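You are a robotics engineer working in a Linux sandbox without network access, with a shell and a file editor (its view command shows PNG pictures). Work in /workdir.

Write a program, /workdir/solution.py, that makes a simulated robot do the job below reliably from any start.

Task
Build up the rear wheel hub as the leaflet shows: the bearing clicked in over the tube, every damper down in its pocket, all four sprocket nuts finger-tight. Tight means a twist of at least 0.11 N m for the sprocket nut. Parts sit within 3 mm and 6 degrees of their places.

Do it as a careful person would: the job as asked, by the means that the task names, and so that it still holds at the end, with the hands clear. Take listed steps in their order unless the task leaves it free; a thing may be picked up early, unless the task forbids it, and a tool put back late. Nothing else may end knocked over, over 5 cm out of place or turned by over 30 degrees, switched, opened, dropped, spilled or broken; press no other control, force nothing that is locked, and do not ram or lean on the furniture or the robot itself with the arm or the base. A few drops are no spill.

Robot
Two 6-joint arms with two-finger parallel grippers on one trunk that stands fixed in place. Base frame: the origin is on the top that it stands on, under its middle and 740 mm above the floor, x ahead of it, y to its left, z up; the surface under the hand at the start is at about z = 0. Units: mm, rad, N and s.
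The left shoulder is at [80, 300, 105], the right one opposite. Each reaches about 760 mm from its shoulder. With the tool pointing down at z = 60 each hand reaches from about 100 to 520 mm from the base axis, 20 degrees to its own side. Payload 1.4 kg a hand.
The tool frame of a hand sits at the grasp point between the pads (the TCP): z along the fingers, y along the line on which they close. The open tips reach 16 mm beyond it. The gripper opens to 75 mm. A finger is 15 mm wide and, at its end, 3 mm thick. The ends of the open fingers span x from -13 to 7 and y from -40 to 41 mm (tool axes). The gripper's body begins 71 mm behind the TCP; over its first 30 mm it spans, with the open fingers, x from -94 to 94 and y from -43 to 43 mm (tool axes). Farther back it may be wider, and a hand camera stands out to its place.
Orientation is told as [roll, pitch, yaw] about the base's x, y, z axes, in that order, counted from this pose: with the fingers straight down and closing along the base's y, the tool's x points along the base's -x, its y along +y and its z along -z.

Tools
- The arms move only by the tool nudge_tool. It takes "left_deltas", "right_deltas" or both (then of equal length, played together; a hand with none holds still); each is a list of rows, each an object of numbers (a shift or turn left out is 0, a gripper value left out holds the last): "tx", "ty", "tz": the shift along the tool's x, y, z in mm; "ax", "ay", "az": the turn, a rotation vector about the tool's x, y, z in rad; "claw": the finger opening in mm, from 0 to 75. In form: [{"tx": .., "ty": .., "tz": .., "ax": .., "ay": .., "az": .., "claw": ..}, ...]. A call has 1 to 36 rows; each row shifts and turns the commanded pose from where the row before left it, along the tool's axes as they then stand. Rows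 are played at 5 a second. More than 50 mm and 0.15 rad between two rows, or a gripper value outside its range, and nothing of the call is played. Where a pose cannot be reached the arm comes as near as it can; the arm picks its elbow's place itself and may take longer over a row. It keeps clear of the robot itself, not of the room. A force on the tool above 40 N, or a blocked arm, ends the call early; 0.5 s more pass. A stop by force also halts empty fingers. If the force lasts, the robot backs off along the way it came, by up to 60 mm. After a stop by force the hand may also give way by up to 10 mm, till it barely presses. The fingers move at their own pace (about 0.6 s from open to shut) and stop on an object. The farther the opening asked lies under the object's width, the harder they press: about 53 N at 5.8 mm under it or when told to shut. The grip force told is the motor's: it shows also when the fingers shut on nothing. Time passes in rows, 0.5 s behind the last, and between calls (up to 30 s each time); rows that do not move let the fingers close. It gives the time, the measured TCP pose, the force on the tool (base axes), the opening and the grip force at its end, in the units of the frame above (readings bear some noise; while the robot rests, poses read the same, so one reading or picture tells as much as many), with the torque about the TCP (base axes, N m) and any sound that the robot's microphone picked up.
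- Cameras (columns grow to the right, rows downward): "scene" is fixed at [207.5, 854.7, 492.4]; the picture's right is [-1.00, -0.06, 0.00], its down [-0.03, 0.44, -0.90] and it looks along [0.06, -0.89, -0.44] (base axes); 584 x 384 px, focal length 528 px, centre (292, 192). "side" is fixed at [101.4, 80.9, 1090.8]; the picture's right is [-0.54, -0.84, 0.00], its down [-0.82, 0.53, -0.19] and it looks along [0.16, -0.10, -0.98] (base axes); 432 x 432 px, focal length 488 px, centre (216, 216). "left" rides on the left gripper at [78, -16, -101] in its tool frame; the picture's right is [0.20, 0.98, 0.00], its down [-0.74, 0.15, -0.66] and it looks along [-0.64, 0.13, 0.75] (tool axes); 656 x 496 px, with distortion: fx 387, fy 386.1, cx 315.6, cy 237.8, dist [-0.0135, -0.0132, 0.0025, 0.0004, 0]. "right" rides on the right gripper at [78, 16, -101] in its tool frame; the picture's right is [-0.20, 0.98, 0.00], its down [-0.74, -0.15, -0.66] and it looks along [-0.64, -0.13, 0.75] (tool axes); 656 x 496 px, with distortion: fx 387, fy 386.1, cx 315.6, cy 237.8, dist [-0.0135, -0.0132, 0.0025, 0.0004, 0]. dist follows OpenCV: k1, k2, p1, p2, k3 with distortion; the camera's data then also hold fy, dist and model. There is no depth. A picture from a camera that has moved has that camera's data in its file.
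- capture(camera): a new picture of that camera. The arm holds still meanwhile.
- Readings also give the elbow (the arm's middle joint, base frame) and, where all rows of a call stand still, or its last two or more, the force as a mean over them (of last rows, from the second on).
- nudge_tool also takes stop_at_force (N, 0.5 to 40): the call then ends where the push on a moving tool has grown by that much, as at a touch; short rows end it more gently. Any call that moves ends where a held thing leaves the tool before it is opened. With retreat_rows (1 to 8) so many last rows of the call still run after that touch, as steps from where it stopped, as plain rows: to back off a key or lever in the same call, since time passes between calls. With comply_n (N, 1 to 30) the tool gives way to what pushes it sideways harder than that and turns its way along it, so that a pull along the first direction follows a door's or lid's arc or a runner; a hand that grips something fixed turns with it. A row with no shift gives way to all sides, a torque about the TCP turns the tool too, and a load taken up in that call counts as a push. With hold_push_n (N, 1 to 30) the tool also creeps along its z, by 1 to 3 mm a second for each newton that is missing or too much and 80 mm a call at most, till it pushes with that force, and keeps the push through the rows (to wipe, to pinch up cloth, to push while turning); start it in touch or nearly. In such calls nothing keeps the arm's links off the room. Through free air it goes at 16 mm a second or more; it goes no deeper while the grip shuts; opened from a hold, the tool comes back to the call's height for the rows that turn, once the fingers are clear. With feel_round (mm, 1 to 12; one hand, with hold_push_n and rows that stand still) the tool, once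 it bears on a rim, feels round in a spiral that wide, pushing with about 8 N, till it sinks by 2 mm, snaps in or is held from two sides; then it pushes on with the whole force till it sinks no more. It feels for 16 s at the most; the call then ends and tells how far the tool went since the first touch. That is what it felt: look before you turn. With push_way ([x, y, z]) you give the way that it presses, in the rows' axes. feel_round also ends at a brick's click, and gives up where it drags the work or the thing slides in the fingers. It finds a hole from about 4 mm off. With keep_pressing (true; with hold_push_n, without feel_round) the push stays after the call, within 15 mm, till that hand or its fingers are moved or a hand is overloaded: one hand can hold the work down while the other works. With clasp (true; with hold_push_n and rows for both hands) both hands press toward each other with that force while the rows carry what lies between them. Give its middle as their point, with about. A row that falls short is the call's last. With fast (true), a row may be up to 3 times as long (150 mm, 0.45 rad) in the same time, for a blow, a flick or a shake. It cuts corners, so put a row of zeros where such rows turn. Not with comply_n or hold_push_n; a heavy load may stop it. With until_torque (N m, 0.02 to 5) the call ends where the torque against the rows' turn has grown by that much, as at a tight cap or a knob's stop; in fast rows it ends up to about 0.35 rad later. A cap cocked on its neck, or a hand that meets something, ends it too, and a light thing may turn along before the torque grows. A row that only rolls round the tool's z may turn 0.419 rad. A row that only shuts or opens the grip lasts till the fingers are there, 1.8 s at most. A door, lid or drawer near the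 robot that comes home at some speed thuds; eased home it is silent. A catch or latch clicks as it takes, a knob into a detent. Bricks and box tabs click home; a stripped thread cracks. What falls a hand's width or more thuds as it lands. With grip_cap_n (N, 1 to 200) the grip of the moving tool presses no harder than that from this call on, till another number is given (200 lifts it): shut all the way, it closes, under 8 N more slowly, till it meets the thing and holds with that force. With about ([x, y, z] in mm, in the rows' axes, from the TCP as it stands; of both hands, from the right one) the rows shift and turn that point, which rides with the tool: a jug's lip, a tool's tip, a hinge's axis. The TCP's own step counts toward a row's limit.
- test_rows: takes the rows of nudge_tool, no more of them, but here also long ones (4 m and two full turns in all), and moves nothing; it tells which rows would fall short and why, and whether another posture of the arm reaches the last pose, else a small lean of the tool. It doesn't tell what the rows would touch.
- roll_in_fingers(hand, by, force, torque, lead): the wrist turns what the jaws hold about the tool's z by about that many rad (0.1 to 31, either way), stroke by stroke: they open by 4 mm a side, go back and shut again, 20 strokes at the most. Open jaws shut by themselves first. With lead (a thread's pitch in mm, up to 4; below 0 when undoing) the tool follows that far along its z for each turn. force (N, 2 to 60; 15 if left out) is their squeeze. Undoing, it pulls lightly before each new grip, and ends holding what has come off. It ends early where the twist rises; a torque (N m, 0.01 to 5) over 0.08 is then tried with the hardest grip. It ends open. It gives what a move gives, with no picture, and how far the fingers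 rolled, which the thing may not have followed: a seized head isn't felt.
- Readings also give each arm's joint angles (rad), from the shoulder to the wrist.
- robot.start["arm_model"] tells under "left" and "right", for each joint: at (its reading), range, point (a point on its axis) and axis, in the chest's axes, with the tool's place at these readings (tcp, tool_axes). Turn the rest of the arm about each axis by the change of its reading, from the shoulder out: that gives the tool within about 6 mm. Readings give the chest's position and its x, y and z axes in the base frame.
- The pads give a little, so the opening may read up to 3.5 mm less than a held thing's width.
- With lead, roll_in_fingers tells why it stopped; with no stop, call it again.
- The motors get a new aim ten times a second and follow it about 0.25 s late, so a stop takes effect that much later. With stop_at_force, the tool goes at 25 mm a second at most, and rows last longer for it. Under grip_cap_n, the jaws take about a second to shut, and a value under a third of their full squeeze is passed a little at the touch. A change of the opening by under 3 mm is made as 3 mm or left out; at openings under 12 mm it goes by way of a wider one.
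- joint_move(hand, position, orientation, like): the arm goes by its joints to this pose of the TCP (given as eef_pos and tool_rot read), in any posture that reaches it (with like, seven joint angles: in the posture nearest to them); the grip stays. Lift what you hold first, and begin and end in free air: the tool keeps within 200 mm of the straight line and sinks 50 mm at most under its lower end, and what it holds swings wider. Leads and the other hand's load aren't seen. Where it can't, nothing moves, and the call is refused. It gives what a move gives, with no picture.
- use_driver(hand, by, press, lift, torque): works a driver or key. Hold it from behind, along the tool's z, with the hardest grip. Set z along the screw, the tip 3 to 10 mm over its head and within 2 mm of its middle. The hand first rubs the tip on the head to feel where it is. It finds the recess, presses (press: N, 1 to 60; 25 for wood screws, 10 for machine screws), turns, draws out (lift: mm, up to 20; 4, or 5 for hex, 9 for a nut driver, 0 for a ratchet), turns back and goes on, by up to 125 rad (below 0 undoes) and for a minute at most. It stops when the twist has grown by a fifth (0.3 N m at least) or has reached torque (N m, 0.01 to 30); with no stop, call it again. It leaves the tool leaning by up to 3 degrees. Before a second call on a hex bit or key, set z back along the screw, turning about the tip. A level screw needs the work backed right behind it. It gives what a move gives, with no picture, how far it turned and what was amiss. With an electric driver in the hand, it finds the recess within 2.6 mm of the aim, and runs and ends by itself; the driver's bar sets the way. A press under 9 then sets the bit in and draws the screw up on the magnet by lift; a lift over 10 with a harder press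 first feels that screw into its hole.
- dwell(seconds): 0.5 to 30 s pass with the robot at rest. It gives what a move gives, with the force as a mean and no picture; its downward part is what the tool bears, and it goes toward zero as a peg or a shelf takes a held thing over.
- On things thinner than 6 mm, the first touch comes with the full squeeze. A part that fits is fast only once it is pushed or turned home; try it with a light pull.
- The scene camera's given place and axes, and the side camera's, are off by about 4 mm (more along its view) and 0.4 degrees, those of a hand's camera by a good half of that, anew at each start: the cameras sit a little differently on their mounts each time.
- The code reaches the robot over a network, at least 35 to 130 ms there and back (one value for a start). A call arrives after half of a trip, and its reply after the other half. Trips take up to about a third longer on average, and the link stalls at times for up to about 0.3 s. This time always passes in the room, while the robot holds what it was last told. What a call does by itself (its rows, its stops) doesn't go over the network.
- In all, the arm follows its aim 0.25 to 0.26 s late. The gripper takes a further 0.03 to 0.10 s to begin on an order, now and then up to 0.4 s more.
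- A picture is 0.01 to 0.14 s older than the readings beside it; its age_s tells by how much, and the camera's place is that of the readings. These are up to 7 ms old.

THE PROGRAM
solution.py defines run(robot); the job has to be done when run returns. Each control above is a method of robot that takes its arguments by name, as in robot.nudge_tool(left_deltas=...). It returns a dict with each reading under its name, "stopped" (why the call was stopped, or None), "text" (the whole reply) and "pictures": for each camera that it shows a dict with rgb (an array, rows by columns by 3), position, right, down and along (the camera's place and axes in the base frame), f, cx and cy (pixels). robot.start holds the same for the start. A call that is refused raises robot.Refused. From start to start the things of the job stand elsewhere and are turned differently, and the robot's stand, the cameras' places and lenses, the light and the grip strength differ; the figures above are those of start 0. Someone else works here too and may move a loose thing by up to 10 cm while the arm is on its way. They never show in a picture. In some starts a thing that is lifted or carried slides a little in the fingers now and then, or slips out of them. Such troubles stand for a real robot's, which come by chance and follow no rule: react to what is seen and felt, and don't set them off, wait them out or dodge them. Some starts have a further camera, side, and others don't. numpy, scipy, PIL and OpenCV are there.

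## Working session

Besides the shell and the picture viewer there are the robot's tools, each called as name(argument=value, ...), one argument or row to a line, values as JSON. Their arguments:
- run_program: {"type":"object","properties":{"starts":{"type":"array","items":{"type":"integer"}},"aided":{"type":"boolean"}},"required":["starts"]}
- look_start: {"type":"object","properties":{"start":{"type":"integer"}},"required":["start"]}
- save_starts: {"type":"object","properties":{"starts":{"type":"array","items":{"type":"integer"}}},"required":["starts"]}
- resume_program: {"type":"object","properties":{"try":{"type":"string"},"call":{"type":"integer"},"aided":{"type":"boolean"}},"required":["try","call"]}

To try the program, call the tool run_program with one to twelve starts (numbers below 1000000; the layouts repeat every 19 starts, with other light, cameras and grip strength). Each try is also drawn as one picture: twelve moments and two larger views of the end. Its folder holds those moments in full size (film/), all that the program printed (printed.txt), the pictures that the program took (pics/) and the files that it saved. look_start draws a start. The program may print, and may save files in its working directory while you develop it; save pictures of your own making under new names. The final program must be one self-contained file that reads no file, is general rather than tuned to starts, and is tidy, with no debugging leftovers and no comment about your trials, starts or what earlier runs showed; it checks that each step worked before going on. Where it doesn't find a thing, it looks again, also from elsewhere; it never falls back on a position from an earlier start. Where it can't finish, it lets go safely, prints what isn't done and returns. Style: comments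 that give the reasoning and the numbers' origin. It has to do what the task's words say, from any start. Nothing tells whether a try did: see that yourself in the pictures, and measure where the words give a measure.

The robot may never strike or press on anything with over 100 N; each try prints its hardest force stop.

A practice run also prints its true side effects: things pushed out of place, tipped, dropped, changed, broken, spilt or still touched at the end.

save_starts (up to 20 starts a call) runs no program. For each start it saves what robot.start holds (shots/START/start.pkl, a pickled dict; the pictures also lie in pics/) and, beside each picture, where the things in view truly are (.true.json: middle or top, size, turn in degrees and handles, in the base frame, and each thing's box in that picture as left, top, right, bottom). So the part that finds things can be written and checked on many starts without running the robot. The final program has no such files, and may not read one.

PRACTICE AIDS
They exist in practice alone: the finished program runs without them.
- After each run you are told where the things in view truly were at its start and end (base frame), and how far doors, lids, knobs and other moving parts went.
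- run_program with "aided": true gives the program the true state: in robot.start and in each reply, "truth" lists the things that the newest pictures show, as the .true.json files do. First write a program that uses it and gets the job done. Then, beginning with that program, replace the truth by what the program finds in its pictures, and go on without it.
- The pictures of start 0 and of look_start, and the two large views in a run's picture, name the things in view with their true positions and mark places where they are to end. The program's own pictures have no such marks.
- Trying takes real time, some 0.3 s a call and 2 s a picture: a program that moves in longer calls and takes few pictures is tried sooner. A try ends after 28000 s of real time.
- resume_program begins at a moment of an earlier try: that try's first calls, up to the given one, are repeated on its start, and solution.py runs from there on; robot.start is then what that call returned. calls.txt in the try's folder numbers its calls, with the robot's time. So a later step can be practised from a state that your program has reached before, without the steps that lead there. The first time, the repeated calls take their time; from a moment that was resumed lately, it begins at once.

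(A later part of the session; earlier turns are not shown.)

```bash
cd /workdir; cat src/10_frames.py src/20_vision.py
```

```text
import cv2
import numpy as np
from scipy.spatial import ConvexHull
from scipy.spatial.transform import Rotation

X, Y, Z = np.eye(3)
DEG = np.pi / 180


# ---------------------------------------------------------------- poses
# A pose is a 4 x 4 matrix in mm. All of these also take stacks of them.

def shift(x=0.0, y=0.0, z=0.0):
    x, y, z = np.broadcast_arrays(x, y, z)
    pose = np.zeros(x.shape + (4, 4)) + np.eye(4)
    pose[..., :3, 3] = np.stack([x, y, z], -1)
    return pose


def turn(axis, angle=1.0):
    """The turn by the rotation vector axis * angle."""
    vector = np.asarray(axis, float) * np.asarray(angle, float)[..., None]
    pose = np.zeros(vector.shape[:-1] + (4, 4)) + np.eye(4)
    pose[..., :3, :3] = Rotation.from_rotvec(vector.reshape(-1, 3)).as_matrix().reshape(vector.shape + (3,))
    return pose


def inverse(pose):
    back = np.zeros_like(pose) + np.eye(4)
    back[..., :3, :3] = np.swapaxes(pose[..., :3, :3], -1, -2)
    back[..., :3, 3] = -np.einsum("...ij,...i->...j", pose[..., :3, :3], pose[..., :3, 3])
    return back


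def apply(pose, points):
    points = np.asarray(points, float)
    if pose.ndim == 2:
        return points @ pose[:3, :3].T + pose[:3, 3]
    return points @ np.swapaxes(pose[..., :3, :3], -1, -2) + pose[..., None, :3, 3]


def place(pose):
    return pose[..., :3, 3]


def rotvec(pose):
    matrices = pose[..., :3, :3]
    return Rotation.from_matrix(matrices.reshape(-1, 3, 3)).as_rotvec().reshape(matrices.shape[:-1])


def rigid(pose):
    """The pose rid of rounding errors, which would grow threefold with each use of inverse in a loop."""
    return shift(*place(pose)) @ turn(rotvec(pose))


def moved(pose, step):
    """The pose turned about its own origin by step[:3] and shifted by step[3:], both in world axes."""
    result = turn(step[:3]) @ pose
    result[:3, 3] = place(pose) + step[3:]
    return result


def difference(pose, other):
    """The step that moves other to pose."""
    return np.concatenate([rotvec(pose @ inverse(other)), place(pose) - place(other)], -1)


def unit(vectors):
    return vectors / (np.linalg.norm(vectors, axis=-1, keepdims=True) + 1e-12)


def tilt_of(pose):
    return np.arccos(np.clip(pose[..., 2, 2], -1, 1))


def yaw_of(pose):
    return np.arctan2(pose[..., 1, 0] - pose[..., 0, 1], pose[..., 0, 0] + pose[..., 1, 1])


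def wrap(angle, period=2 * np.pi):
    return (angle + period / 2) % period - period / 2


# ---------------------------------------------------------------- kinematics
# Lengths and limits are those of robot.start["arm_model"]. Six angles serve both arms:
# base yaw, shoulder, elbow, wrist pitch, wrist sway (0 = straight) and roll.

UPPER_ARM, FOREARM, FOREARM_BEND, WRIST_LINK = 264.0, 252.24, 0.2402, 74.1
SHOULDER_OUT, WRIST_TO_TCP = 20.0, np.array([44.0, 0.0, 166.2])
LOWER = np.array([-2.58, -1.535, 0.42, -1.535, -1.535, -2.059])  # the elbow is kept from stretching out
UPPER = np.array([2.58, 2.059, 3.054, 1.535, 1.535, 2.059])
TOOL_DOWN = np.diag([-1.0, 1.0, -1.0, 1.0])


def arm_base(side):
    return np.array([60.0, 300.0 * side, 105.0])


def arm_points(side, q):
    """The shoulder, the elbow, the wrist's pitch joint and the wrist's middle."""
    upper, fore, wrist = q[..., 1], q[..., 1] + q[..., 2] - FOREARM_BEND, q[..., 1:4].sum(-1)
    angles = np.stack([0 * upper + np.pi / 2, upper, fore, wrist], -1)
    lengths = np.array([SHOULDER_OUT, UPPER_ARM, FOREARM, WRIST_LINK])
    out, up = np.cumsum(lengths * np.sin(angles), -1), np.cumsum(lengths * np.cos(angles), -1)
    return arm_base(side) + np.stack([out * np.cos(q[..., :1]), out * np.sin(q[..., :1]), up], -1)


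def forward(side, q):
    pose = turn(Z, q[..., 0]) @ turn(Y, q[..., 1:4].sum(-1) - np.pi) @ turn(X, q[..., 4]) @ turn(Z, q[..., 5])
    pose = pose @ TOOL_DOWN
    pose[..., :3, 3] = arm_points(side, q)[..., 3, :] + pose[..., :3, :3] @ WRIST_TO_TCP
    return pose


def backward(side, pose):
    """The joint angles for a tool pose. Out of reach the elbow comes out stretched, which LOWER rules out."""
    wrist = place(pose) - pose[..., :3, :3] @ WRIST_TO_TCP - arm_base(side)
    yaw = np.arctan2(wrist[..., 1], wrist[..., 0])
    rest = turn(Z, -yaw) @ pose @ TOOL_DOWN
    sway = -np.arcsin(np.clip(rest[..., 1, 2], -1, 1))
    pitch = np.arctan2(rest[..., 0, 2], rest[..., 2, 2]) + np.pi
    roll = np.arctan2(rest[..., 1, 0], rest[..., 1, 1])
    out = np.hypot(wrist[..., 0], wrist[..., 1]) - SHOULDER_OUT - WRIST_LINK * np.sin(pitch)
    up = wrist[..., 2] - WRIST_LINK * np.cos(pitch)
    bend = np.arccos(np.clip((out ** 2 + up ** 2 - UPPER_ARM ** 2 - FOREARM ** 2) / (2 * UPPER_ARM * FOREARM), -1, 1))
    shoulder = np.arctan2(out, up) - np.arctan2(FOREARM * np.sin(bend), UPPER_ARM + FOREARM * np.cos(bend))
    elbow = bend + FOREARM_BEND
    return np.stack([yaw, shoulder, elbow, pitch - shoulder - elbow, sway, roll], -1)


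def joint_room(q):
    """How far the nearest joint is from its limit, in rad; below zero the pose can't be reached."""
    return np.minimum(q - LOWER, UPPER - q).min(-1)


# ---------------------------------------------------------------- solids and edges

class Solid:
    """A convex solid, held as the planes of its corners' hull."""

    def __init__(self, corners):
        self.corners = np.asarray(corners, float)
        planes = np.unique(ConvexHull(self.corners).equations.round(4), axis=0)
        self.normals, self.offsets = planes[:, :3], planes[:, 3]
        self.middle = (self.corners.min(0) + self.corners.max(0)) / 2
        self.radius = np.linalg.norm(self.corners - self.middle, axis=1).max()

    def distance(self, points):
        """Signed, and too small rather than too large near the solid's edges."""
        return (points @ self.normals.T + self.offsets).max(-1)

    def crossed(self, eye, points, grown=0.0, beyond=False):
        """Whether the sight line to each point (or on beyond it) passes through the solid."""
        start = self.normals @ eye + self.offsets - grown
        rate = (points - eye) @ self.normals.T
        along = -start / np.where(np.abs(rate) < 1e-9, 1e-9, rate)
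        enters = np.where(rate < 0, along, 0).max(-1)
        leaves = np.where(rate >= 0, along, np.inf).min(-1)
        return enters < (leaves if beyond else np.minimum(leaves, 1))


class Plate:
    """A round plate with round holes (x, y, radius), for telling what it hides."""

    def __init__(self, radius, thickness, holes):
        self.radius, self.thickness, self.holes = radius, thickness, np.array(holes)

    def crossed(self, eye, points, grown=0.0, beyond=False):
        rays = points - eye
        along = np.stack([(z - eye[2]) / np.minimum(rays[..., 2], -1e-6) for z in (0, self.thickness)])
        at = eye[:2] + along[..., None] * rays[..., :2]
        through = (np.linalg.norm(at[..., None, :] - self.holes[:, :2], axis=-1) < self.holes[:, 2] - grown).all(0).any(-1)
        return (np.linalg.norm(at, axis=-1) < self.radius + grown).any(0) & ~through & (beyond | (along[0] < 1.01))


def covers(solids, eye, points, grown=0.0, beyond=False):
    hit = np.zeros(points.shape[:-1], bool)
    for solid in solids:
        hit |= solid.crossed(eye, points, grown, beyond)
    return hit


def ring_points(radius, z, count, phase=0.0):
    angles = phase + np.arange(count) * 2 * np.pi / count
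    return np.stack([radius * np.cos(angles), radius * np.sin(angles), np.full(count, float(z))], 1)


def drum(radius, bottom, top, sides=20, centre=(0, 0)):
    return Solid(np.vstack([ring_points(radius, bottom, sides), ring_points(radius, top, sides)]) + [*centre[:2], 0])


def block(low, high):
    return Solid([[x, y, z] for x in (low[0], high[0]) for y in (low[1], high[1]) for z in (low[2], high[2])])


# An edge is an array of samples: point (3), tangent (3), and the way to its brighter side (3, or zeros).

def circle(radius, z, count, brighter=0, centre=(0, 0)):
    """brighter: +1 if the outside is brighter, -1 if the inside is."""
    out = ring_points(1.0, 0, count, np.pi / count)
    return np.hstack([radius * out + [*centre[:2], z], np.cross(Z, out), brighter * out])


def line(start, end, count, brighter=(0, 0, 0)):
    start, end = np.asarray(start, float), np.asarray(end, float)
    points = start + (end - start) * ((np.arange(count) + 0.5) / count)[:, None]
    return np.hstack([points, np.tile([*unit(end - start), *brighter], (count, 1))])


def outline(corners, spacing, closed=True):
    ends = list(corners[1:]) + ([corners[0]] if closed else [])
    return np.vstack([line(a, b, max(1, round(np.linalg.norm(np.subtract(b, a)) / spacing)))
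                      for a, b in zip(corners, ends)])


def carried(pose, edges):
    return np.hstack([apply(pose, edges[:, :3]), edges[:, 3:6] @ pose[:3, :3].T, edges[:, 6:] @ pose[:3, :3].T])


def fourfold(edges, phase=0.0):
    return np.vstack([carried(turn(Z, phase + k * np.pi / 2), edges) for k in range(4)])


class Shape:
    """What a thing looks like, in its own frame: its edges, and the solids that hide some of them.

    flank: radius, bottom and top of a round side, whose outline depends on the eye.
    dark:  the thing is black, so that only its outline shows, and that as a step up in brightness.
    inner: edges of a dark thing that show none the less.
    """

    def __init__(self, edges, solids=(), flank=None, dark=False, inner=()):
        self.edges, self.solids, self.flank, self.dark = np.vstack(edges), list(solids), flank, dark
        self.inner = np.vstack(inner) if len(inner) else np.zeros((0, 9))
        self.round = np.abs((self.edges[:, :2] * self.edges[:, 3:5]).sum(1)).max() < 1e-6

    def seen_from(self, eye):
        edges = self.edges
        if self.flank and np.hypot(*eye[:2]) > 1.5 * self.flank[0]:
            radius, bottom, top = self.flank
            bearing, half = np.arctan2(eye[1], eye[0]), np.arccos(radius / np.hypot(*eye[:2]))
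            feet = [radius * np.array([np.cos(a), np.sin(a)]) for a in (bearing - half, bearing + half)]
            count = int((top - bottom) / 2 * np.hypot(*eye[:2]) / np.linalg.norm(eye)) + 1
            edges = np.vstack([edges] + [line([*foot, bottom], [*foot, top], count) for foot in feet])
        if self.dark:
            across = unit(np.cross(edges[:, 3:6], edges[:, :3] - eye))
            left, right = (covers(self.solids, eye, edges[:, :3] + way * across, beyond=True) for way in (0.35, -0.35))
            edges = np.hstack([edges[:, :6], across * np.where(left, -1, 1)[:, None]])[left != right]
            return np.vstack([edges, self.inner[~covers(self.solids, eye, self.inner[:, :3], -0.15)]])
        return edges[~covers(self.solids, eye, edges[:, :3], -0.15)]


# ---------------------------------------------------------------- pictures

def camera_pose(picture):
    pose = shift(*picture["position"])
    pose[:3, :3] = Rotation.from_matrix(np.array([picture[k] for k in ("right", "down", "along")]).T).as_matrix()
    return pose


class View:
    """A picture, the pose of its camera, and what is known to stand in the way: (solids, pose) pairs."""

    def __init__(self, picture, pose, screens=()):
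        self.rgb, self.pose, self.screens = picture["rgb"], pose, list(screens)
        self.focal = np.array([picture["f"], picture.get("fy", picture["f"])])
        self.centre = np.array([picture["cx"], picture["cy"]])
        self.distortion = np.array(picture.get("dist", np.zeros(5)), float)
        # The square root evens out the contrast of edges in light and in shade.
        self.tone = cv2.GaussianBlur(np.sqrt(self.rgb.astype(np.float32) / 255 + 0.01), (0, 0), 0.8)
        self.slopes = [cv2.Sobel(self.tone, -1, *order) / 8 for order in ((1, 0), (0, 1))]
        self.faint = max(0.006, 2.5 * float(np.median(np.linalg.norm(self.slopes[0][::4, ::4], axis=2))))

    def pixels(self, points):
        local = apply(inverse(self.pose), points)
        x, y = np.moveaxis(np.clip(local[..., :2] / np.maximum(local[..., 2:], 1), -1.6, 1.6), -1, 0)
        k1, k2, p1, p2, k3 = self.distortion
        r2 = x * x + y * y
        radial = 1 + r2 * (k1 + r2 * (k2 + r2 * k3))
        bent = [x * radial + 2 * p1 * x * y + p2 * (r2 + 2 * x * x), y * radial + p1 * (r2 + 2 * y * y) + 2 * p2 * x * y]
        return np.stack(bent, -1) * self.focal + self.centre

    def rays(self, pixels):
        matrix = np.array([[self.focal[0], 0, self.centre[0]], [0, self.focal[1], self.centre[1]], [0, 0, 1]])
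        flat = cv2.undistortPoints(np.asarray(pixels, float).reshape(-1, 1, 2), matrix, self.distortion)[:, 0]
        return np.c_[flat, np.ones(len(flat))] @ self.pose[:3, :3].T

    def on_level(self, pixels, z):
        rays = self.rays(pixels)
        return place(self.pose) + rays * ((z - self.pose[2, 3]) / np.minimum(rays[:, 2], -1e-3))[:, None]

    def framed(self, pixels):
        # The gripper's body fills the picture's lowest fifth.
        height, width = self.rgb.shape[:2]
        return (pixels > 3).all(-1) & (pixels[..., 0] < width - 4) & (pixels[..., 1] < 0.77 * height)

    def shows(self, points, grown=0.8, beyond=False):
        eye = place(self.pose)
        clear = self.framed(self.pixels(points)) & ((points - eye) @ self.pose[:3, 2] > 30)
        for solids, pose in self.screens:
            back = inverse(pose)
            clear &= ~covers(solids, apply(back, eye), apply(back, points), grown, beyond)
        return clear

    def sample(self, image, pixels):
        rows = pixels.reshape(-1, pixels.shape[-2], 2).astype(np.float32)
        return cv2.remap(image, rows, None, cv2.INTER_LINEAR).reshape(*pixels.shape[:-1], -1)

    def edges_of(self, shape, pose):
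        """The shape's edge samples that this view should show, in the shape's frame."""
        edges = shape.seen_from(apply(inverse(pose), place(self.pose)))
        return edges[self.shows(apply(pose, edges[:, :3]))]

    def trace(self, edges):
        """Pixels, normals and polarity (1: brighter along the normal, 0: not known) of edge samples."""
        pixels = self.pixels(edges[:, :3])
        normals = unit(self.pixels(edges[:, :3] + 0.1 * edges[:, 3:6]) - pixels)[:, ::-1] * [-1, 1]
        side = ((self.pixels(edges[:, :3] + 0.1 * edges[:, 6:]) - pixels) * normals).sum(1)
        return pixels, normals * np.where(side < 0, -1, 1)[:, None], np.abs(side) > 1e-6

    def contrast(self, pixels, normals, polar):
        """The slope of the picture across each edge sample at several pixels: (samples, pixels)."""
        slope = sum(self.sample(self.slopes[k], pixels) * normals[:, None, k:k + 1] for k in (0, 1))
        return np.linalg.norm(slope, axis=2) * (~polar[:, None] | (slope.sum(2) > 0))

    def match(self, edges, reach):
        """Seeks each sample's edge along its normal: (found pixels, normals, whether found)."""
        pixels, normals, polar = self.trace(edges)
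        steps = np.arange(-reach - 1, reach + 1.01, 0.5)
        slope = self.contrast(pixels[:, None] + normals[:, None] * steps[:, None], normals, polar)
        peaks = (slope[:, 1:-1] >= slope[:, :-2]) & (slope[:, 1:-1] > slope[:, 2:])
        merit = np.sqrt(slope[:, 1:-1]) * peaks * np.exp(-(steps[1:-1] / reach) ** 2)
        best, rows = merit.argmax(1) + 1, np.arange(len(edges))
        before, top, after = (slope[rows, best + k] for k in (-1, 0, 1))
        offset = steps[best] + 0.25 * (before - after) / np.minimum(before - 2 * top + after, -1e-9)
        return pixels + normals * offset[:, None], normals, (merit.max(1) > 0) & (top > self.faint)

    def slide(self, edges, reach, stride=1.0):
        """Slides the edges' picture over the view: (best mean contrast from 0 to 1, its shift in pixels)."""
        pixels, normals, polar = self.trace(edges)
        steps = np.arange(-reach, reach + 0.01, stride)
        shifts = np.stack(np.meshgrid(steps, steps), -1).reshape(-1, 2)
        slope = self.contrast(pixels[:, None] + shifts, normals, polar)
        merit = (slope / (slope + 3 * self.faint)).mean(0)
        return merit.max(), shifts[merit.argmax()]


class Fit:
    """A shape's pose refined until its edges lie on those of one or more views.

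    spread: how far the pose may lie from expected, as a 6 x 6 covariance or as six deviations
    (turns about, then shifts along the world's axes). reaches: the search width of each round, in pixels.
    Afterwards share is the part of the expected edge samples that were found within a pixel.
    """

    def __init__(self, shape, pose, views, spread, reaches=(5, 3, 2, 2), expected=None):
        spread = np.asarray(spread, float)
        prior = np.linalg.inv(spread) if spread.ndim == 2 else np.diag(spread ** -2.0)
        expected = pose if expected is None else expected
        self.shape, self.pose, self.share, self.count, self.information = shape, pose, 0.0, 0, np.zeros((6, 6))
        for reach in reaches:
            matches, wanted = [], 0
            for view in views:
                edges = view.edges_of(shape, self.pose)
                wanted += len(edges)
                if len(edges):
                    pixels, normals, found = view.match(carried(self.pose, edges), reach)
                    matches.append((view, edges[found, :3], pixels[found], normals[found]))
            if sum(len(match[1]) for match in matches) < 6:
                self.share, self.count = 0.0, 0
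                return
            for _ in range(3):
                errors, rates = map(np.concatenate, zip(*(self.linearised(*match) for match in matches)))
                # Cauchy weights. Neighbouring samples err alike, so each counts as good to 1 px only.
                weights = 1 / (1 + (errors / max(0.5, reach / 4)) ** 2)
                self.information = rates.T @ (rates * weights[:, None])
                pull = rates.T @ (weights * errors) + prior @ difference(self.pose, expected)
                self.pose = moved(self.pose, -np.linalg.solve(self.information + prior, pull))
            if shape.round:
                self.pose = self.pose @ turn(Z, -yaw_of(inverse(expected) @ self.pose))
            self.count = float(np.exp(-errors ** 2).sum())
            self.share = self.count / wanted

    def linearised(self, view, points, pixels, normals):
        points = apply(self.pose, points)
        local = apply(inverse(view.pose), points)
        gain = normals * view.focal / local[:, 2:]
        rate = np.c_[gain, -(gain * local[:, :2]).sum(1) / local[:, 2]] @ view.pose[:3, :3].T
        return ((view.pixels(points) - pixels) * normals).sum(1), np.c_[np.cross(points - place(self.pose), rate), rate]


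def slid(shape, pose, view, reach, stride=1.0, level=True):
    """The pose shifted to where the shape's edges suit the view best: (merit, pose).

    It is shifted along its own level, or else square to the line of sight.
    """
    edges = carried(pose, view.edges_of(shape, pose))
    if len(edges) < 8:
        return 0.0, pose
    merit, by = view.slide(edges, reach, stride)
    middle, eye = edges[:, :3].mean(0), place(view.pose)
    pixel = view.pixels(middle) + by
    there = view.on_level(pixel, middle[2])[0] if level else eye + unit(view.rays(pixel)[0]) * np.linalg.norm(middle - eye)
    return merit, shift(*(there - middle)) @ pose
```

```bash
cd /workdir; cat src/30_things.py src/40_arm.py
```

```text
# ---------------------------------------------------------------- the hand's form
# In the tool frame, measured in pictures of the fingers. Each finger is a fin: its front edge (on the
# camera's side) is straight, its back slants away toward -x.

TIP = 16.0
OPEN = 75.0
FINGER_FRONT = 7.0
FINGER_Z = np.array([16.0, 11.0, 0.0, -15.0, -30.0, -45.0, -55.0, -62.0])
FINGER_BACK = np.array([-6.0, -9.8, -18.8, -29.3, -40.2, -62.0, -88.0, -94.0])
FINGER_THICK = np.array([2.7, 3.2, 5.1, 8.8, 15.0, 21.4, 26.0, 28.0])


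def finger_slice(z, spacing=1e3):
    """Points on the inner and outer face of the +y finger, shut."""
    back, thick = (np.interp(-z, -FINGER_Z, values) for values in (FINGER_BACK, FINGER_THICK))
    xs = np.linspace(back, FINGER_FRONT, int((FINGER_FRONT - back) / spacing) + 2)
    return [[x, y, z] for x in xs for y in (0, thick)]


def both_fingers(points, opening):
    points = np.add(points, [0, opening / 2, 0])
    return [points, points * [1, -1, 1]]


def finger_solids(opening):
    pieces = [sum((finger_slice(z) for z in levels), []) for levels in (FINGER_Z[:3], FINGER_Z[2:5], FINGER_Z[4:])]
    return [Solid(points) for piece in pieces for points in both_fingers(piece, opening)]


FINGER_POINTS = sum((finger_slice(z, 5 + (TIP - z) / 5) for z in (16, 12, 7, 1, -6, -15, -25, -36, -47, -60)), [])


def hand_points(side, opening):
    """Points on the fingers, the gripper's body and the camera, for telling how near they come to things."""
    body = [[x, y, z] for x in np.linspace(-94, 5, 4) for y in (-43, 0, 43) for z in (-66, -101)]
    camera = [[x, y - 16 * side, z] for x, z in ((62, -108), (86, -86), (106, -110), (84, -132)) for y in (-19, 19)]
    return np.vstack(both_fingers(FINGER_POINTS, opening) + [body, camera, [[40, 0, -112]]])


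def finger_shape():
    """The outline of the open fingers as their own camera sees it."""
    edges = []
    for way in (-1, 1):
        back = [[x, way * OPEN / 2, z] for x, z in ((-10.7, 9.8), (-19.75, -1.2), (-30.1, -16.2), (-41.05, -31.2))]
        front = [[6.55, way * (OPEN / 2 + y), z]
                 for y, z in ((2.96, 10.8), (4.76, 0.8), (6.84, -11.2), (13.81, -28.2), (21.41, -46.2))]
        edges += [line(a, b, 8, (-1, 0, 1)) for a, b in zip(back, back[1:])]
        edges += [line(a, b, 8, (0, way, 0)) for a, b in zip(front, front[1:])]
        edges.append(line([5.5, way * (OPEN / 2 + 0.6), TIP], [5.5, way * (OPEN / 2 + 1.4), TIP], 4, Z))
    return Shape(edges)


# ---------------------------------------------------------------- the things
# Sizes in mm, measured in hand camera pictures. Each origin lies in the middle of the underside, but a
# damper's lies on the hub's axis, with its pocket along x.

BOARD_TOP, MAT_TOP = 12.0, 14.0
BOARD_HALF = np.array([135.0, 370.0])
HUB_HEIGHT, BOSS_TOP, SEAT_FLOOR = 70.0, 66.0, 56.3
CARRIER_DISC, CARRIER_BOSS, STUD_TOP, STUD_CIRCLE = 23.15, 35.0, 41.35, 45.0
SPROCKET_TOP = CARRIER_DISC + 6.0
LEAFLET_HALF, MAT_HALF = 210.0, 85.0
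STUDS = ring_points(STUD_CIRCLE, 0, 4, 45 * DEG)


class Kind:
    """A kind of thing.

    bulk:  the room that it takes.
    folds: how often it looks the same in a full turn about its z (0: it is round).
    screen: what of it hides other things, if not all its bulk.
    """

    def __init__(self, name, shape, bulk, folds=0, screen=None):
        self.name, self.shape, self.bulk, self.folds, self.screen = name, shape, bulk, folds, screen or bulk
        self.points = np.vstack([solid.corners for solid in bulk])
        self.middle = (self.points.min(0) + self.points.max(0)) / 2
        self.height = self.points[:, 2].max()


def board_kind():
    corners = [[x * BOARD_HALF[0], y * BOARD_HALF[1], BOARD_TOP] for x, y in ((1, 1), (-1, 1), (-1, -1), (1, -1))]
    return Kind("board", Shape([outline(corners, 12)]), [block([*-BOARD_HALF, 0], [*BOARD_HALF, BOARD_TOP])], 2)


def hub_kind():
    rib = np.vstack([line([26, y, 68.7], [55, y, 68.7], 7) for y in (-1.6, 1.6)])
    edges = [circle(62.0, HUB_HEIGHT, 64), circle(57.1, HUB_HEIGHT, 64), circle(22.74, BOSS_TOP, 32),
             circle(18.87, BOSS_TOP, 28), circle(9.9, SEAT_FLOOR, 14), fourfold(rib, 45 * DEG)]
    return Kind("hub", Shape(edges), [drum(62, 0, HUB_HEIGHT, 32), drum(73, 0, 50, 32)], 4)


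def carrier_kind():
    studs = [drum(4, CARRIER_DISC, STUD_TOP, 8, at) for at in STUDS]
    boss = drum(23.5, CARRIER_DISC, CARRIER_BOSS)
    edges = [circle(59.3, CARRIER_DISC, 64), circle(23.46, CARRIER_BOSS, 32), circle(17.74, CARRIER_BOSS + 0.2, 32, 1),
             circle(11.4, CARRIER_BOSS + 0.2, 12)] + [circle(2.95, STUD_TOP, 8, centre=at) for at in STUDS]
    bulk = [drum(60, 0, CARRIER_DISC, 32), drum(25, CARRIER_DISC, CARRIER_BOSS)] + studs
    return Kind("carrier", Shape(edges, [boss] + studs), bulk, 4, [drum(60, 17, CARRIER_DISC, 32)] + bulk[1:])


def sprocket_kind():
    holes = [(0, 0, 25.25)] + [(x, y, 11.7) for x, y, _ in ring_points(48.1, 0, 4)] + [(x, y, 4.25) for x, y, _ in STUDS]
    edges = [circle(radius, 6, int(4 + 1.44 * radius), centre=(x, y)) for x, y, radius in holes]
    return Kind("sprocket", Shape(edges), [drum(74.5, 0, 6, 32)], 4, [Plate(74.5, 6, holes)])


def wheel_kind(carrier, sprocket):
    """The carrier with the sprocket on it, which hides its rim."""
    raised = shift(z=CARRIER_DISC)
    holes = carried(raised, sprocket.shape.edges)
    holes = holes[np.abs(np.linalg.norm(holes[:, :2], axis=1) - STUD_CIRCLE) + np.abs(np.abs(holes[:, 0]) - np.abs(holes[:, 1])) > 12]
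    edges = [holes, carrier.shape.edges[carrier.shape.edges[:, 2] > CARRIER_DISC]]
    return Kind("wheel", Shape(edges, carrier.shape.solids), carrier.bulk + [drum(74.5, CARRIER_DISC, SPROCKET_TOP, 32)], 4)


def sleeve_solid(radius, chamfer, height):
    levels = ((radius - 0.6 * chamfer, 0), (radius, chamfer), (radius, height - chamfer), (radius - 0.6 * chamfer, height))
    return Solid(np.vstack([ring_points(r, z, 32) for r, z in levels]))


def tube_kind():
    edges = [circle(r, z, count, brighter) for z in (0, 44) for r, count, brighter in ((9.2, 28, 0), (6.15, 22, 1))]
    return Kind("tube", Shape(edges, [sleeve_solid(9.45, 0.5, 44)], flank=(9.5, 1, 43)), [drum(9.5, 0, 44, 12)])


def collar_kind():
    edges = [circle(r, z, 32) for r, z in ((10.36, 0), (10.85, 0.85), (10.85, 23.15), (10.36, 24))]
    bores = [circle(6.15, z, 20, 1) for z in (0, 24)]
    shape = Shape(edges, [sleeve_solid(10.85, 0.85, 24)], flank=(10.85, 1, 23), dark=True, inner=bores)
    return Kind("collar", shape, [drum(11, 0, 24, 12)])


def bearing_kind():
    rings = ((18.2, 40, 0), (15.34, 36, 0), (9.06, 24, 0), (6.05, 20, 1))
    edges = [circle(r, z, count, brighter) for z in (0, 12) for r, count, brighter in rings]
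    return Kind("bearing", Shape(edges, [drum(18.2, 0, 12, 32)]), [drum(18.5, 0, 12, 16)])


def nut_kind():
    top, foot = ring_points(7.37, 12.8, 6), ring_points(7.37, 1.2, 6)
    edges = [outline(list(top), 1.9), circle(4.15, 12.8, 20, 1), circle(4.15, 0, 20, 1), circle(8.5, 1.2, 24), circle(8.5, 0, 24)]
    solids = [Solid(np.vstack([top, foot])), drum(8.5, 0, 1.2, 16)]
    return Kind("nut", Shape(edges + [line(a, b, 4) for a, b in zip(top, foot)], solids), solids, 6)


def damper_kind():
    """Two rubber blocks, chamfered above and below, and a thin web between their undersides."""

    def level(corners, radius, z):
        inner, end, outer, slot = corners
        arc = np.linspace(np.arctan2(outer[1], outer[0]), np.arctan2(slot[1], slot[0]), 5)
        return np.array([[*inner, z], [*end, z]] + [[radius * np.cos(a), radius * np.sin(a), z] for a in arc])

    wide = ((23.1, 6.0), (20.76, 16.2), (41.5, 37.0), (55.3, 6.0))
    narrow = ((25.0, 7.6), (23.1, 16.6), (41.4, 35.0), (53.6, 7.6))
    levels = np.array([level(narrow, 54.2, 0), level(wide, 55.6, 3.8), level(wide, 55.6, 16.85), level(narrow, 54.2, 20)])
    edges, inner, solids = [], [], []
    for corners in (levels, levels * [1, -1, 1]):
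        rims = [[line(a, b, n) for a, b, n in zip(ring, np.roll(ring, -1, 0), (4, 10, 3, 3, 3, 3, 10))] for ring in corners]
        edges += sum(rims, []) + [line(corners[k, i], corners[k + 1, i], n) for i in (0, 1, 2, 6) for k, n in enumerate((2, 5, 2))]
        inner += rims[3]
        solids.append(Solid(corners.reshape(-1, 3)))
    edges += [line([x, -5, z], [x, 5, z], 5) for x in (27.45, 49.4) for z in (0, 2.45)]
    solids.append(block([27.45, -8, 0], [49.4, 8, 2.45]))
    return Kind("damper", Shape(edges, solids, dark=True, inner=inner), solids, 1)


BOARD, HUB, CARRIER, SPROCKET = board_kind(), hub_kind(), carrier_kind(), sprocket_kind()
WHEEL = wheel_kind(CARRIER, SPROCKET)
TUBE, COLLAR, BEARING, NUT, DAMPER = tube_kind(), collar_kind(), bearing_kind(), nut_kind(), damper_kind()
LEAFLET = Kind("leaflet", None, [Solid([[x, y, z] for x, z in ((0, 0), (193, 265), (193, 0)) for y in (-LEAFLET_HALF, LEAFLET_HALF)])])
# The robot's post and the feet of its arms, with 10 mm to spare: the calibration may shift the frame by that much.
STAND = Kind("stand", None, [drum(60, 0, 75), drum(40, 0, 700, 12)] + [drum(58, 0, 150, 12, (60, y)) for y in (-300, 300)]
             + [block([10, y - 112, 0], [110, y + 112, 8]) for y in (-300, 300)])


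class Thing:
    def __init__(self, kind, pose):
        self.kind, self.pose = kind, pose
        self.flat, self.views = True, []  # whether it rests on a level, and the views that show it where it is

    @property
    def middle(self):
        return apply(self.pose, self.kind.middle)
# ---------------------------------------------------------------- the arms
# The readings are some degrees and up to 20 mm off. An arm's errors are modelled as a shift and a turn of
# its base, an offset in each joint, sag under the links' weight, and a shift and a turn of the camera.
# All poses outside this class are true ones, in a frame in which the table is level at z = 0.

ERROR_SPREAD = np.repeat([0.02, 15.0, 0.05, 0.02, 0.006, 2.5], [3, 3, 6, 3, 3, 3])
ROW_SHIFT, ROW_TURN = 40.0, 0.14  # nudge_tool allows 50 mm and 0.15 rad in a row


class Blocked(Exception):
    """A move ended before its goal."""


def step_pose(step):
    return moved(np.eye(4), step)


def weight_moments(q):
    """What the shoulder, the elbow and the wrist bear, in kg m, from rough guesses of the links' masses."""
    wrist = 0.016 + 0.16 * np.sin(q[..., 1:4].sum(-1))
    elbow = wrist + 0.4 * np.sin(q[..., 1] + q[..., 2] - FOREARM_BEND)
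    return np.stack([elbow + 0.74 * np.sin(q[..., 1]), elbow, wrist], -1)


class Arm:
    def __init__(self, robot, name):
        self.robot, self.name, self.side = robot, name, 1 if name == "left" else -1
        self.take(robot.start)
        self.aim, self.trim, self.goal = self.told, np.zeros(6), self.joints
        self.mount = inverse(self.told) @ camera_pose(robot.start["pictures"][name])
        self.fingers = inverse(self.mount)  # the tool's pose in the camera's frame
        self.errors = np.zeros(len(ERROR_SPREAD))
        self.held, self.hold = None, None  # the thing in the fingers, and its pose in the tool's frame

    def take(self, reply):
        self.reply = reply
        self.told = shift(*reply[self.name + "_eef_pos"])
        self.told[:3, :3] = Rotation.from_euler("xyz", reply[self.name + "_tool_rot"]).as_matrix() @ TOOL_DOWN[:3, :3]
        self.joints = backward(self.side, self.told)
        self.opening = reply[self.name + "_gripper_width"]

    # ---- the model

    def footing(self, errors):
        return shift(*arm_base(self.side)) @ step_pose(errors[:6]) @ shift(*-arm_base(self.side))

    @staticmethod
    def slack(q, errors):
        slack = np.zeros_like(q) + errors[6:12]
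        slack[..., 1:4] += errors[12:15] * weight_moments(q)
        return slack

    def camera_at(self, q, errors=None):
        errors = self.errors if errors is None else errors
        return self.footing(errors) @ forward(self.side, q + self.slack(q, errors)) @ step_pose(errors[15:]) @ self.mount

    def tool_at(self, q):
        return self.camera_at(q) @ self.fingers

    def links(self, q):
        return apply(self.footing(self.errors), arm_points(self.side, q + self.slack(q, self.errors)))

    def joints_for(self, tool):
        hand = step_pose(self.errors[15:]) @ self.mount @ self.fingers
        true = q = backward(self.side, inverse(self.footing(self.errors)) @ tool @ inverse(hand))
        for _ in range(3):
            q = true - self.slack(q, self.errors)
        # A stretched elbow stands for "out of reach", whatever its offset.
        q[..., 2] = np.where(true[..., 2] < LOWER[2] - 0.05, true[..., 2], q[..., 2])
        return q

    @property
    def tool(self):
        return self.tool_at(self.joints)

    @property
    def wanted(self):
        """The tool pose that the last move was meant to end in."""
        return self.tool_at(self.goal)

    # ---- moving

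    def rows_to(self, path):
        poses = np.array([self.aim] + [moved(pose, self.trim) for pose in forward(self.side, path)])
        steps = inverse(poses[:-1]) @ poses[1:]
        values = np.c_[place(steps), rotvec(steps)].tolist()
        return [dict(zip(("tx", "ty", "tz", "ax", "ay", "az"), row)) for row in values], poses[1:]

    def filled(self, corners, step=ROW_SHIFT):
        """Joint angles from the present goal through the corners, a row apart."""
        path = [self.goal]
        for corner in corners:
            fine = np.linspace(path[-1], corner, 61)
            moves = difference(forward(self.side, fine[1:]), forward(self.side, fine[:-1]))
            size = np.maximum(np.linalg.norm(moves[:, :3], axis=1) / ROW_TURN, np.linalg.norm(moves[:, 3:], axis=1) / step)
            along = np.r_[0, np.cumsum(size + 1e-9)]
            marks = np.linspace(0, along[-1], int(along[-1]) + 2)[1:]
            path += list(np.stack([np.interp(marks, along, joint) for joint in fine.T], 1))
        return np.array(path[1:])

    def play(self, path, claws=None, **options):
        """Plays one row for each set of joint angles. claws maps row numbers to openings."""
        rows, poses = self.rows_to(path)
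        for number, claw in (claws or {}).items():
            rows[number]["claw"] = float(np.clip(claw, 0, OPEN))
        for first in range(0, len(rows), 36):
            self.take(self.robot.nudge_tool(**{self.name + "_deltas": rows[first:first + 36]}, **options))
            last = min(first + 36, len(rows)) - 1
            self.aim, self.goal = poses[last], path[last]
            if self.reply["stopped"] or "out of reach" in self.reply["text"]:
                self.anchor()
                raise Blocked(self.reply["stopped"] or "the %s hand can't get there" % self.name)

    def anchor(self):
        """After a stop, the robot's command lies about where the tool is."""
        self.aim, self.trim, self.goal = self.told, np.zeros(6), self.joints

    def can_play(self, path):
        """Asks the robot, which knows its own body better than the room's model does."""
        rows = self.rows_to(path)[0]
        return "every row is in reach" in self.robot.test_rows(**{self.name + "_deltas": rows})["text"]

    def line(self, tool, step=15.0):
        """Joint angles along the straight way from the wanted pose to another."""
        start = self.wanted
        move = difference(tool, start)
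        count = int(max(np.linalg.norm(move[:3]) / (0.9 * ROW_TURN), np.linalg.norm(move[3:]) / step)) + 1
        return self.joints_for(np.array([moved(start, move * (k + 1) / count) for k in range(count)]))

    def glide(self, tool, step=15.0, **options):
        self.play(self.line(tool, step), **options)

    def set_claw(self, opening, **options):
        self.play(np.array([self.goal] * 2), {0: opening}, **options)

    def settle(self, within=0.45):
        """Trims the command until the tool is where it is wanted. The joints stick by up to a millimetre."""
        for _ in range(4):
            error = difference(forward(self.side, self.goal), self.told)
            if np.linalg.norm(error[3:5]) < within and abs(error[5]) < 2 * within:
                return
            self.trim = self.trim + 0.7 * error
            self.play(self.goal[None])

    def look(self):
        picture = self.robot.capture(camera=self.name)["pictures"][self.name]
        self.told = camera_pose(picture) @ inverse(self.mount)
        self.joints = backward(self.side, self.told)
        return HandView(self, picture)


class HandView(View):
    def __init__(self, arm, picture):
        super().__init__(picture, None)
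        self.arm, self.joints, self.picture = arm, arm.joints, picture
        self.finger_solids = finger_solids(arm.opening)
        self.behind([])

    def behind(self, things):
        """Brings the camera's pose up to date, and counts the fingers and these things as in the way."""
        self.pose = self.arm.camera_at(self.joints)
        self.tool = self.pose @ self.arm.fingers
        self.screens = [(self.finger_solids, self.tool)] + [(thing.kind.screen, thing.pose) for thing in things]
        return self


class Calibration:
    """Both arms' errors, from sightings of things that stand level at a known height."""

    def __init__(self, arms):
        self.arms, self.sightings = arms, []

    def add(self, view, landmark, fit, blur=1.0):
        # What the model leaves unexplained: about 0.1 degrees and 0.4 mm at the tool, times blur.
        lever = np.eye(6)
        lever[3:, :3] = np.cross(np.eye(3), place(fit.pose) - place(view.tool)).T
        noise = lever @ np.diag(np.repeat([0.1 * DEG * blur, 0.4 * blur], 3) ** 2) @ lever.T
        weight = np.linalg.solve(np.eye(6) + fit.information @ noise, fit.information)
        root = np.linalg.cholesky((weight + weight.T) / 2 + 1e-8 * np.eye(6)).T
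        self.sightings.append((view.arm, view.joints, landmark, inverse(view.pose) @ fit.pose, root))

    def solve(self):
        """Also shifts and turns the landmarks on their levels. Returns each sighting's misfit."""
        arms, joints, marks, seen, roots = zip(*self.sightings)
        joints, seen, roots = np.array(joints), np.array(seen), np.array(roots)
        landmarks, count = list(dict.fromkeys(marks)), len(ERROR_SPREAD)
        which, starts = np.array([landmarks.index(mark) for mark in marks]), np.array([mark.pose for mark in landmarks])
        owned = [np.array([owner is arm for owner in arms]) for arm in self.arms]
        spread = np.r_[ERROR_SPREAD, ERROR_SPREAD, np.tile([50.0, 50.0, 0.5], len(landmarks))]

        def landmark_poses(values):
            x, y, yaw = values[2 * count:].reshape(-1, 3).T
            return shift(x, y) @ starts @ turn(Z, yaw)

        def misfits(values):
            cameras = np.zeros_like(seen)
            for k, (arm, own) in enumerate(zip(self.arms, owned)):
                if own.any():
                    cameras[own] = arm.camera_at(joints[own], values[k * count:(k + 1) * count])
            return np.einsum("nij,nj->ni", roots, difference(cameras @ seen, landmark_poses(values)[which]))

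        values = np.r_[self.arms[0].errors, self.arms[1].errors, np.zeros(3 * len(landmarks))]
        for _ in range(6):
            errors = misfits(values)
            rates = np.stack([(misfits(values + 1e-3 * step) - errors) / 1e-3 for step in np.diag(spread)], -1)
            # Cauchy weights, so that a false sighting or a thing that was moved does no harm.
            sizes = (errors ** 2).sum(1)
            weights = 1 / np.sqrt(1 + sizes / max(12.0, np.median(sizes)))
            rates, errors = (rates * weights[:, None, None]).reshape(-1, len(values)), (errors * weights[:, None]).ravel()
            values -= spread * np.linalg.solve(rates.T @ rates + np.eye(len(values)), rates.T @ errors + values / spread)
        for k, arm in enumerate(self.arms):
            arm.errors = values[k * count:(k + 1) * count]
        for landmark, pose in zip(landmarks, landmark_poses(values)):
            landmark.pose = pose
        return np.linalg.norm(misfits(values), axis=1)
```

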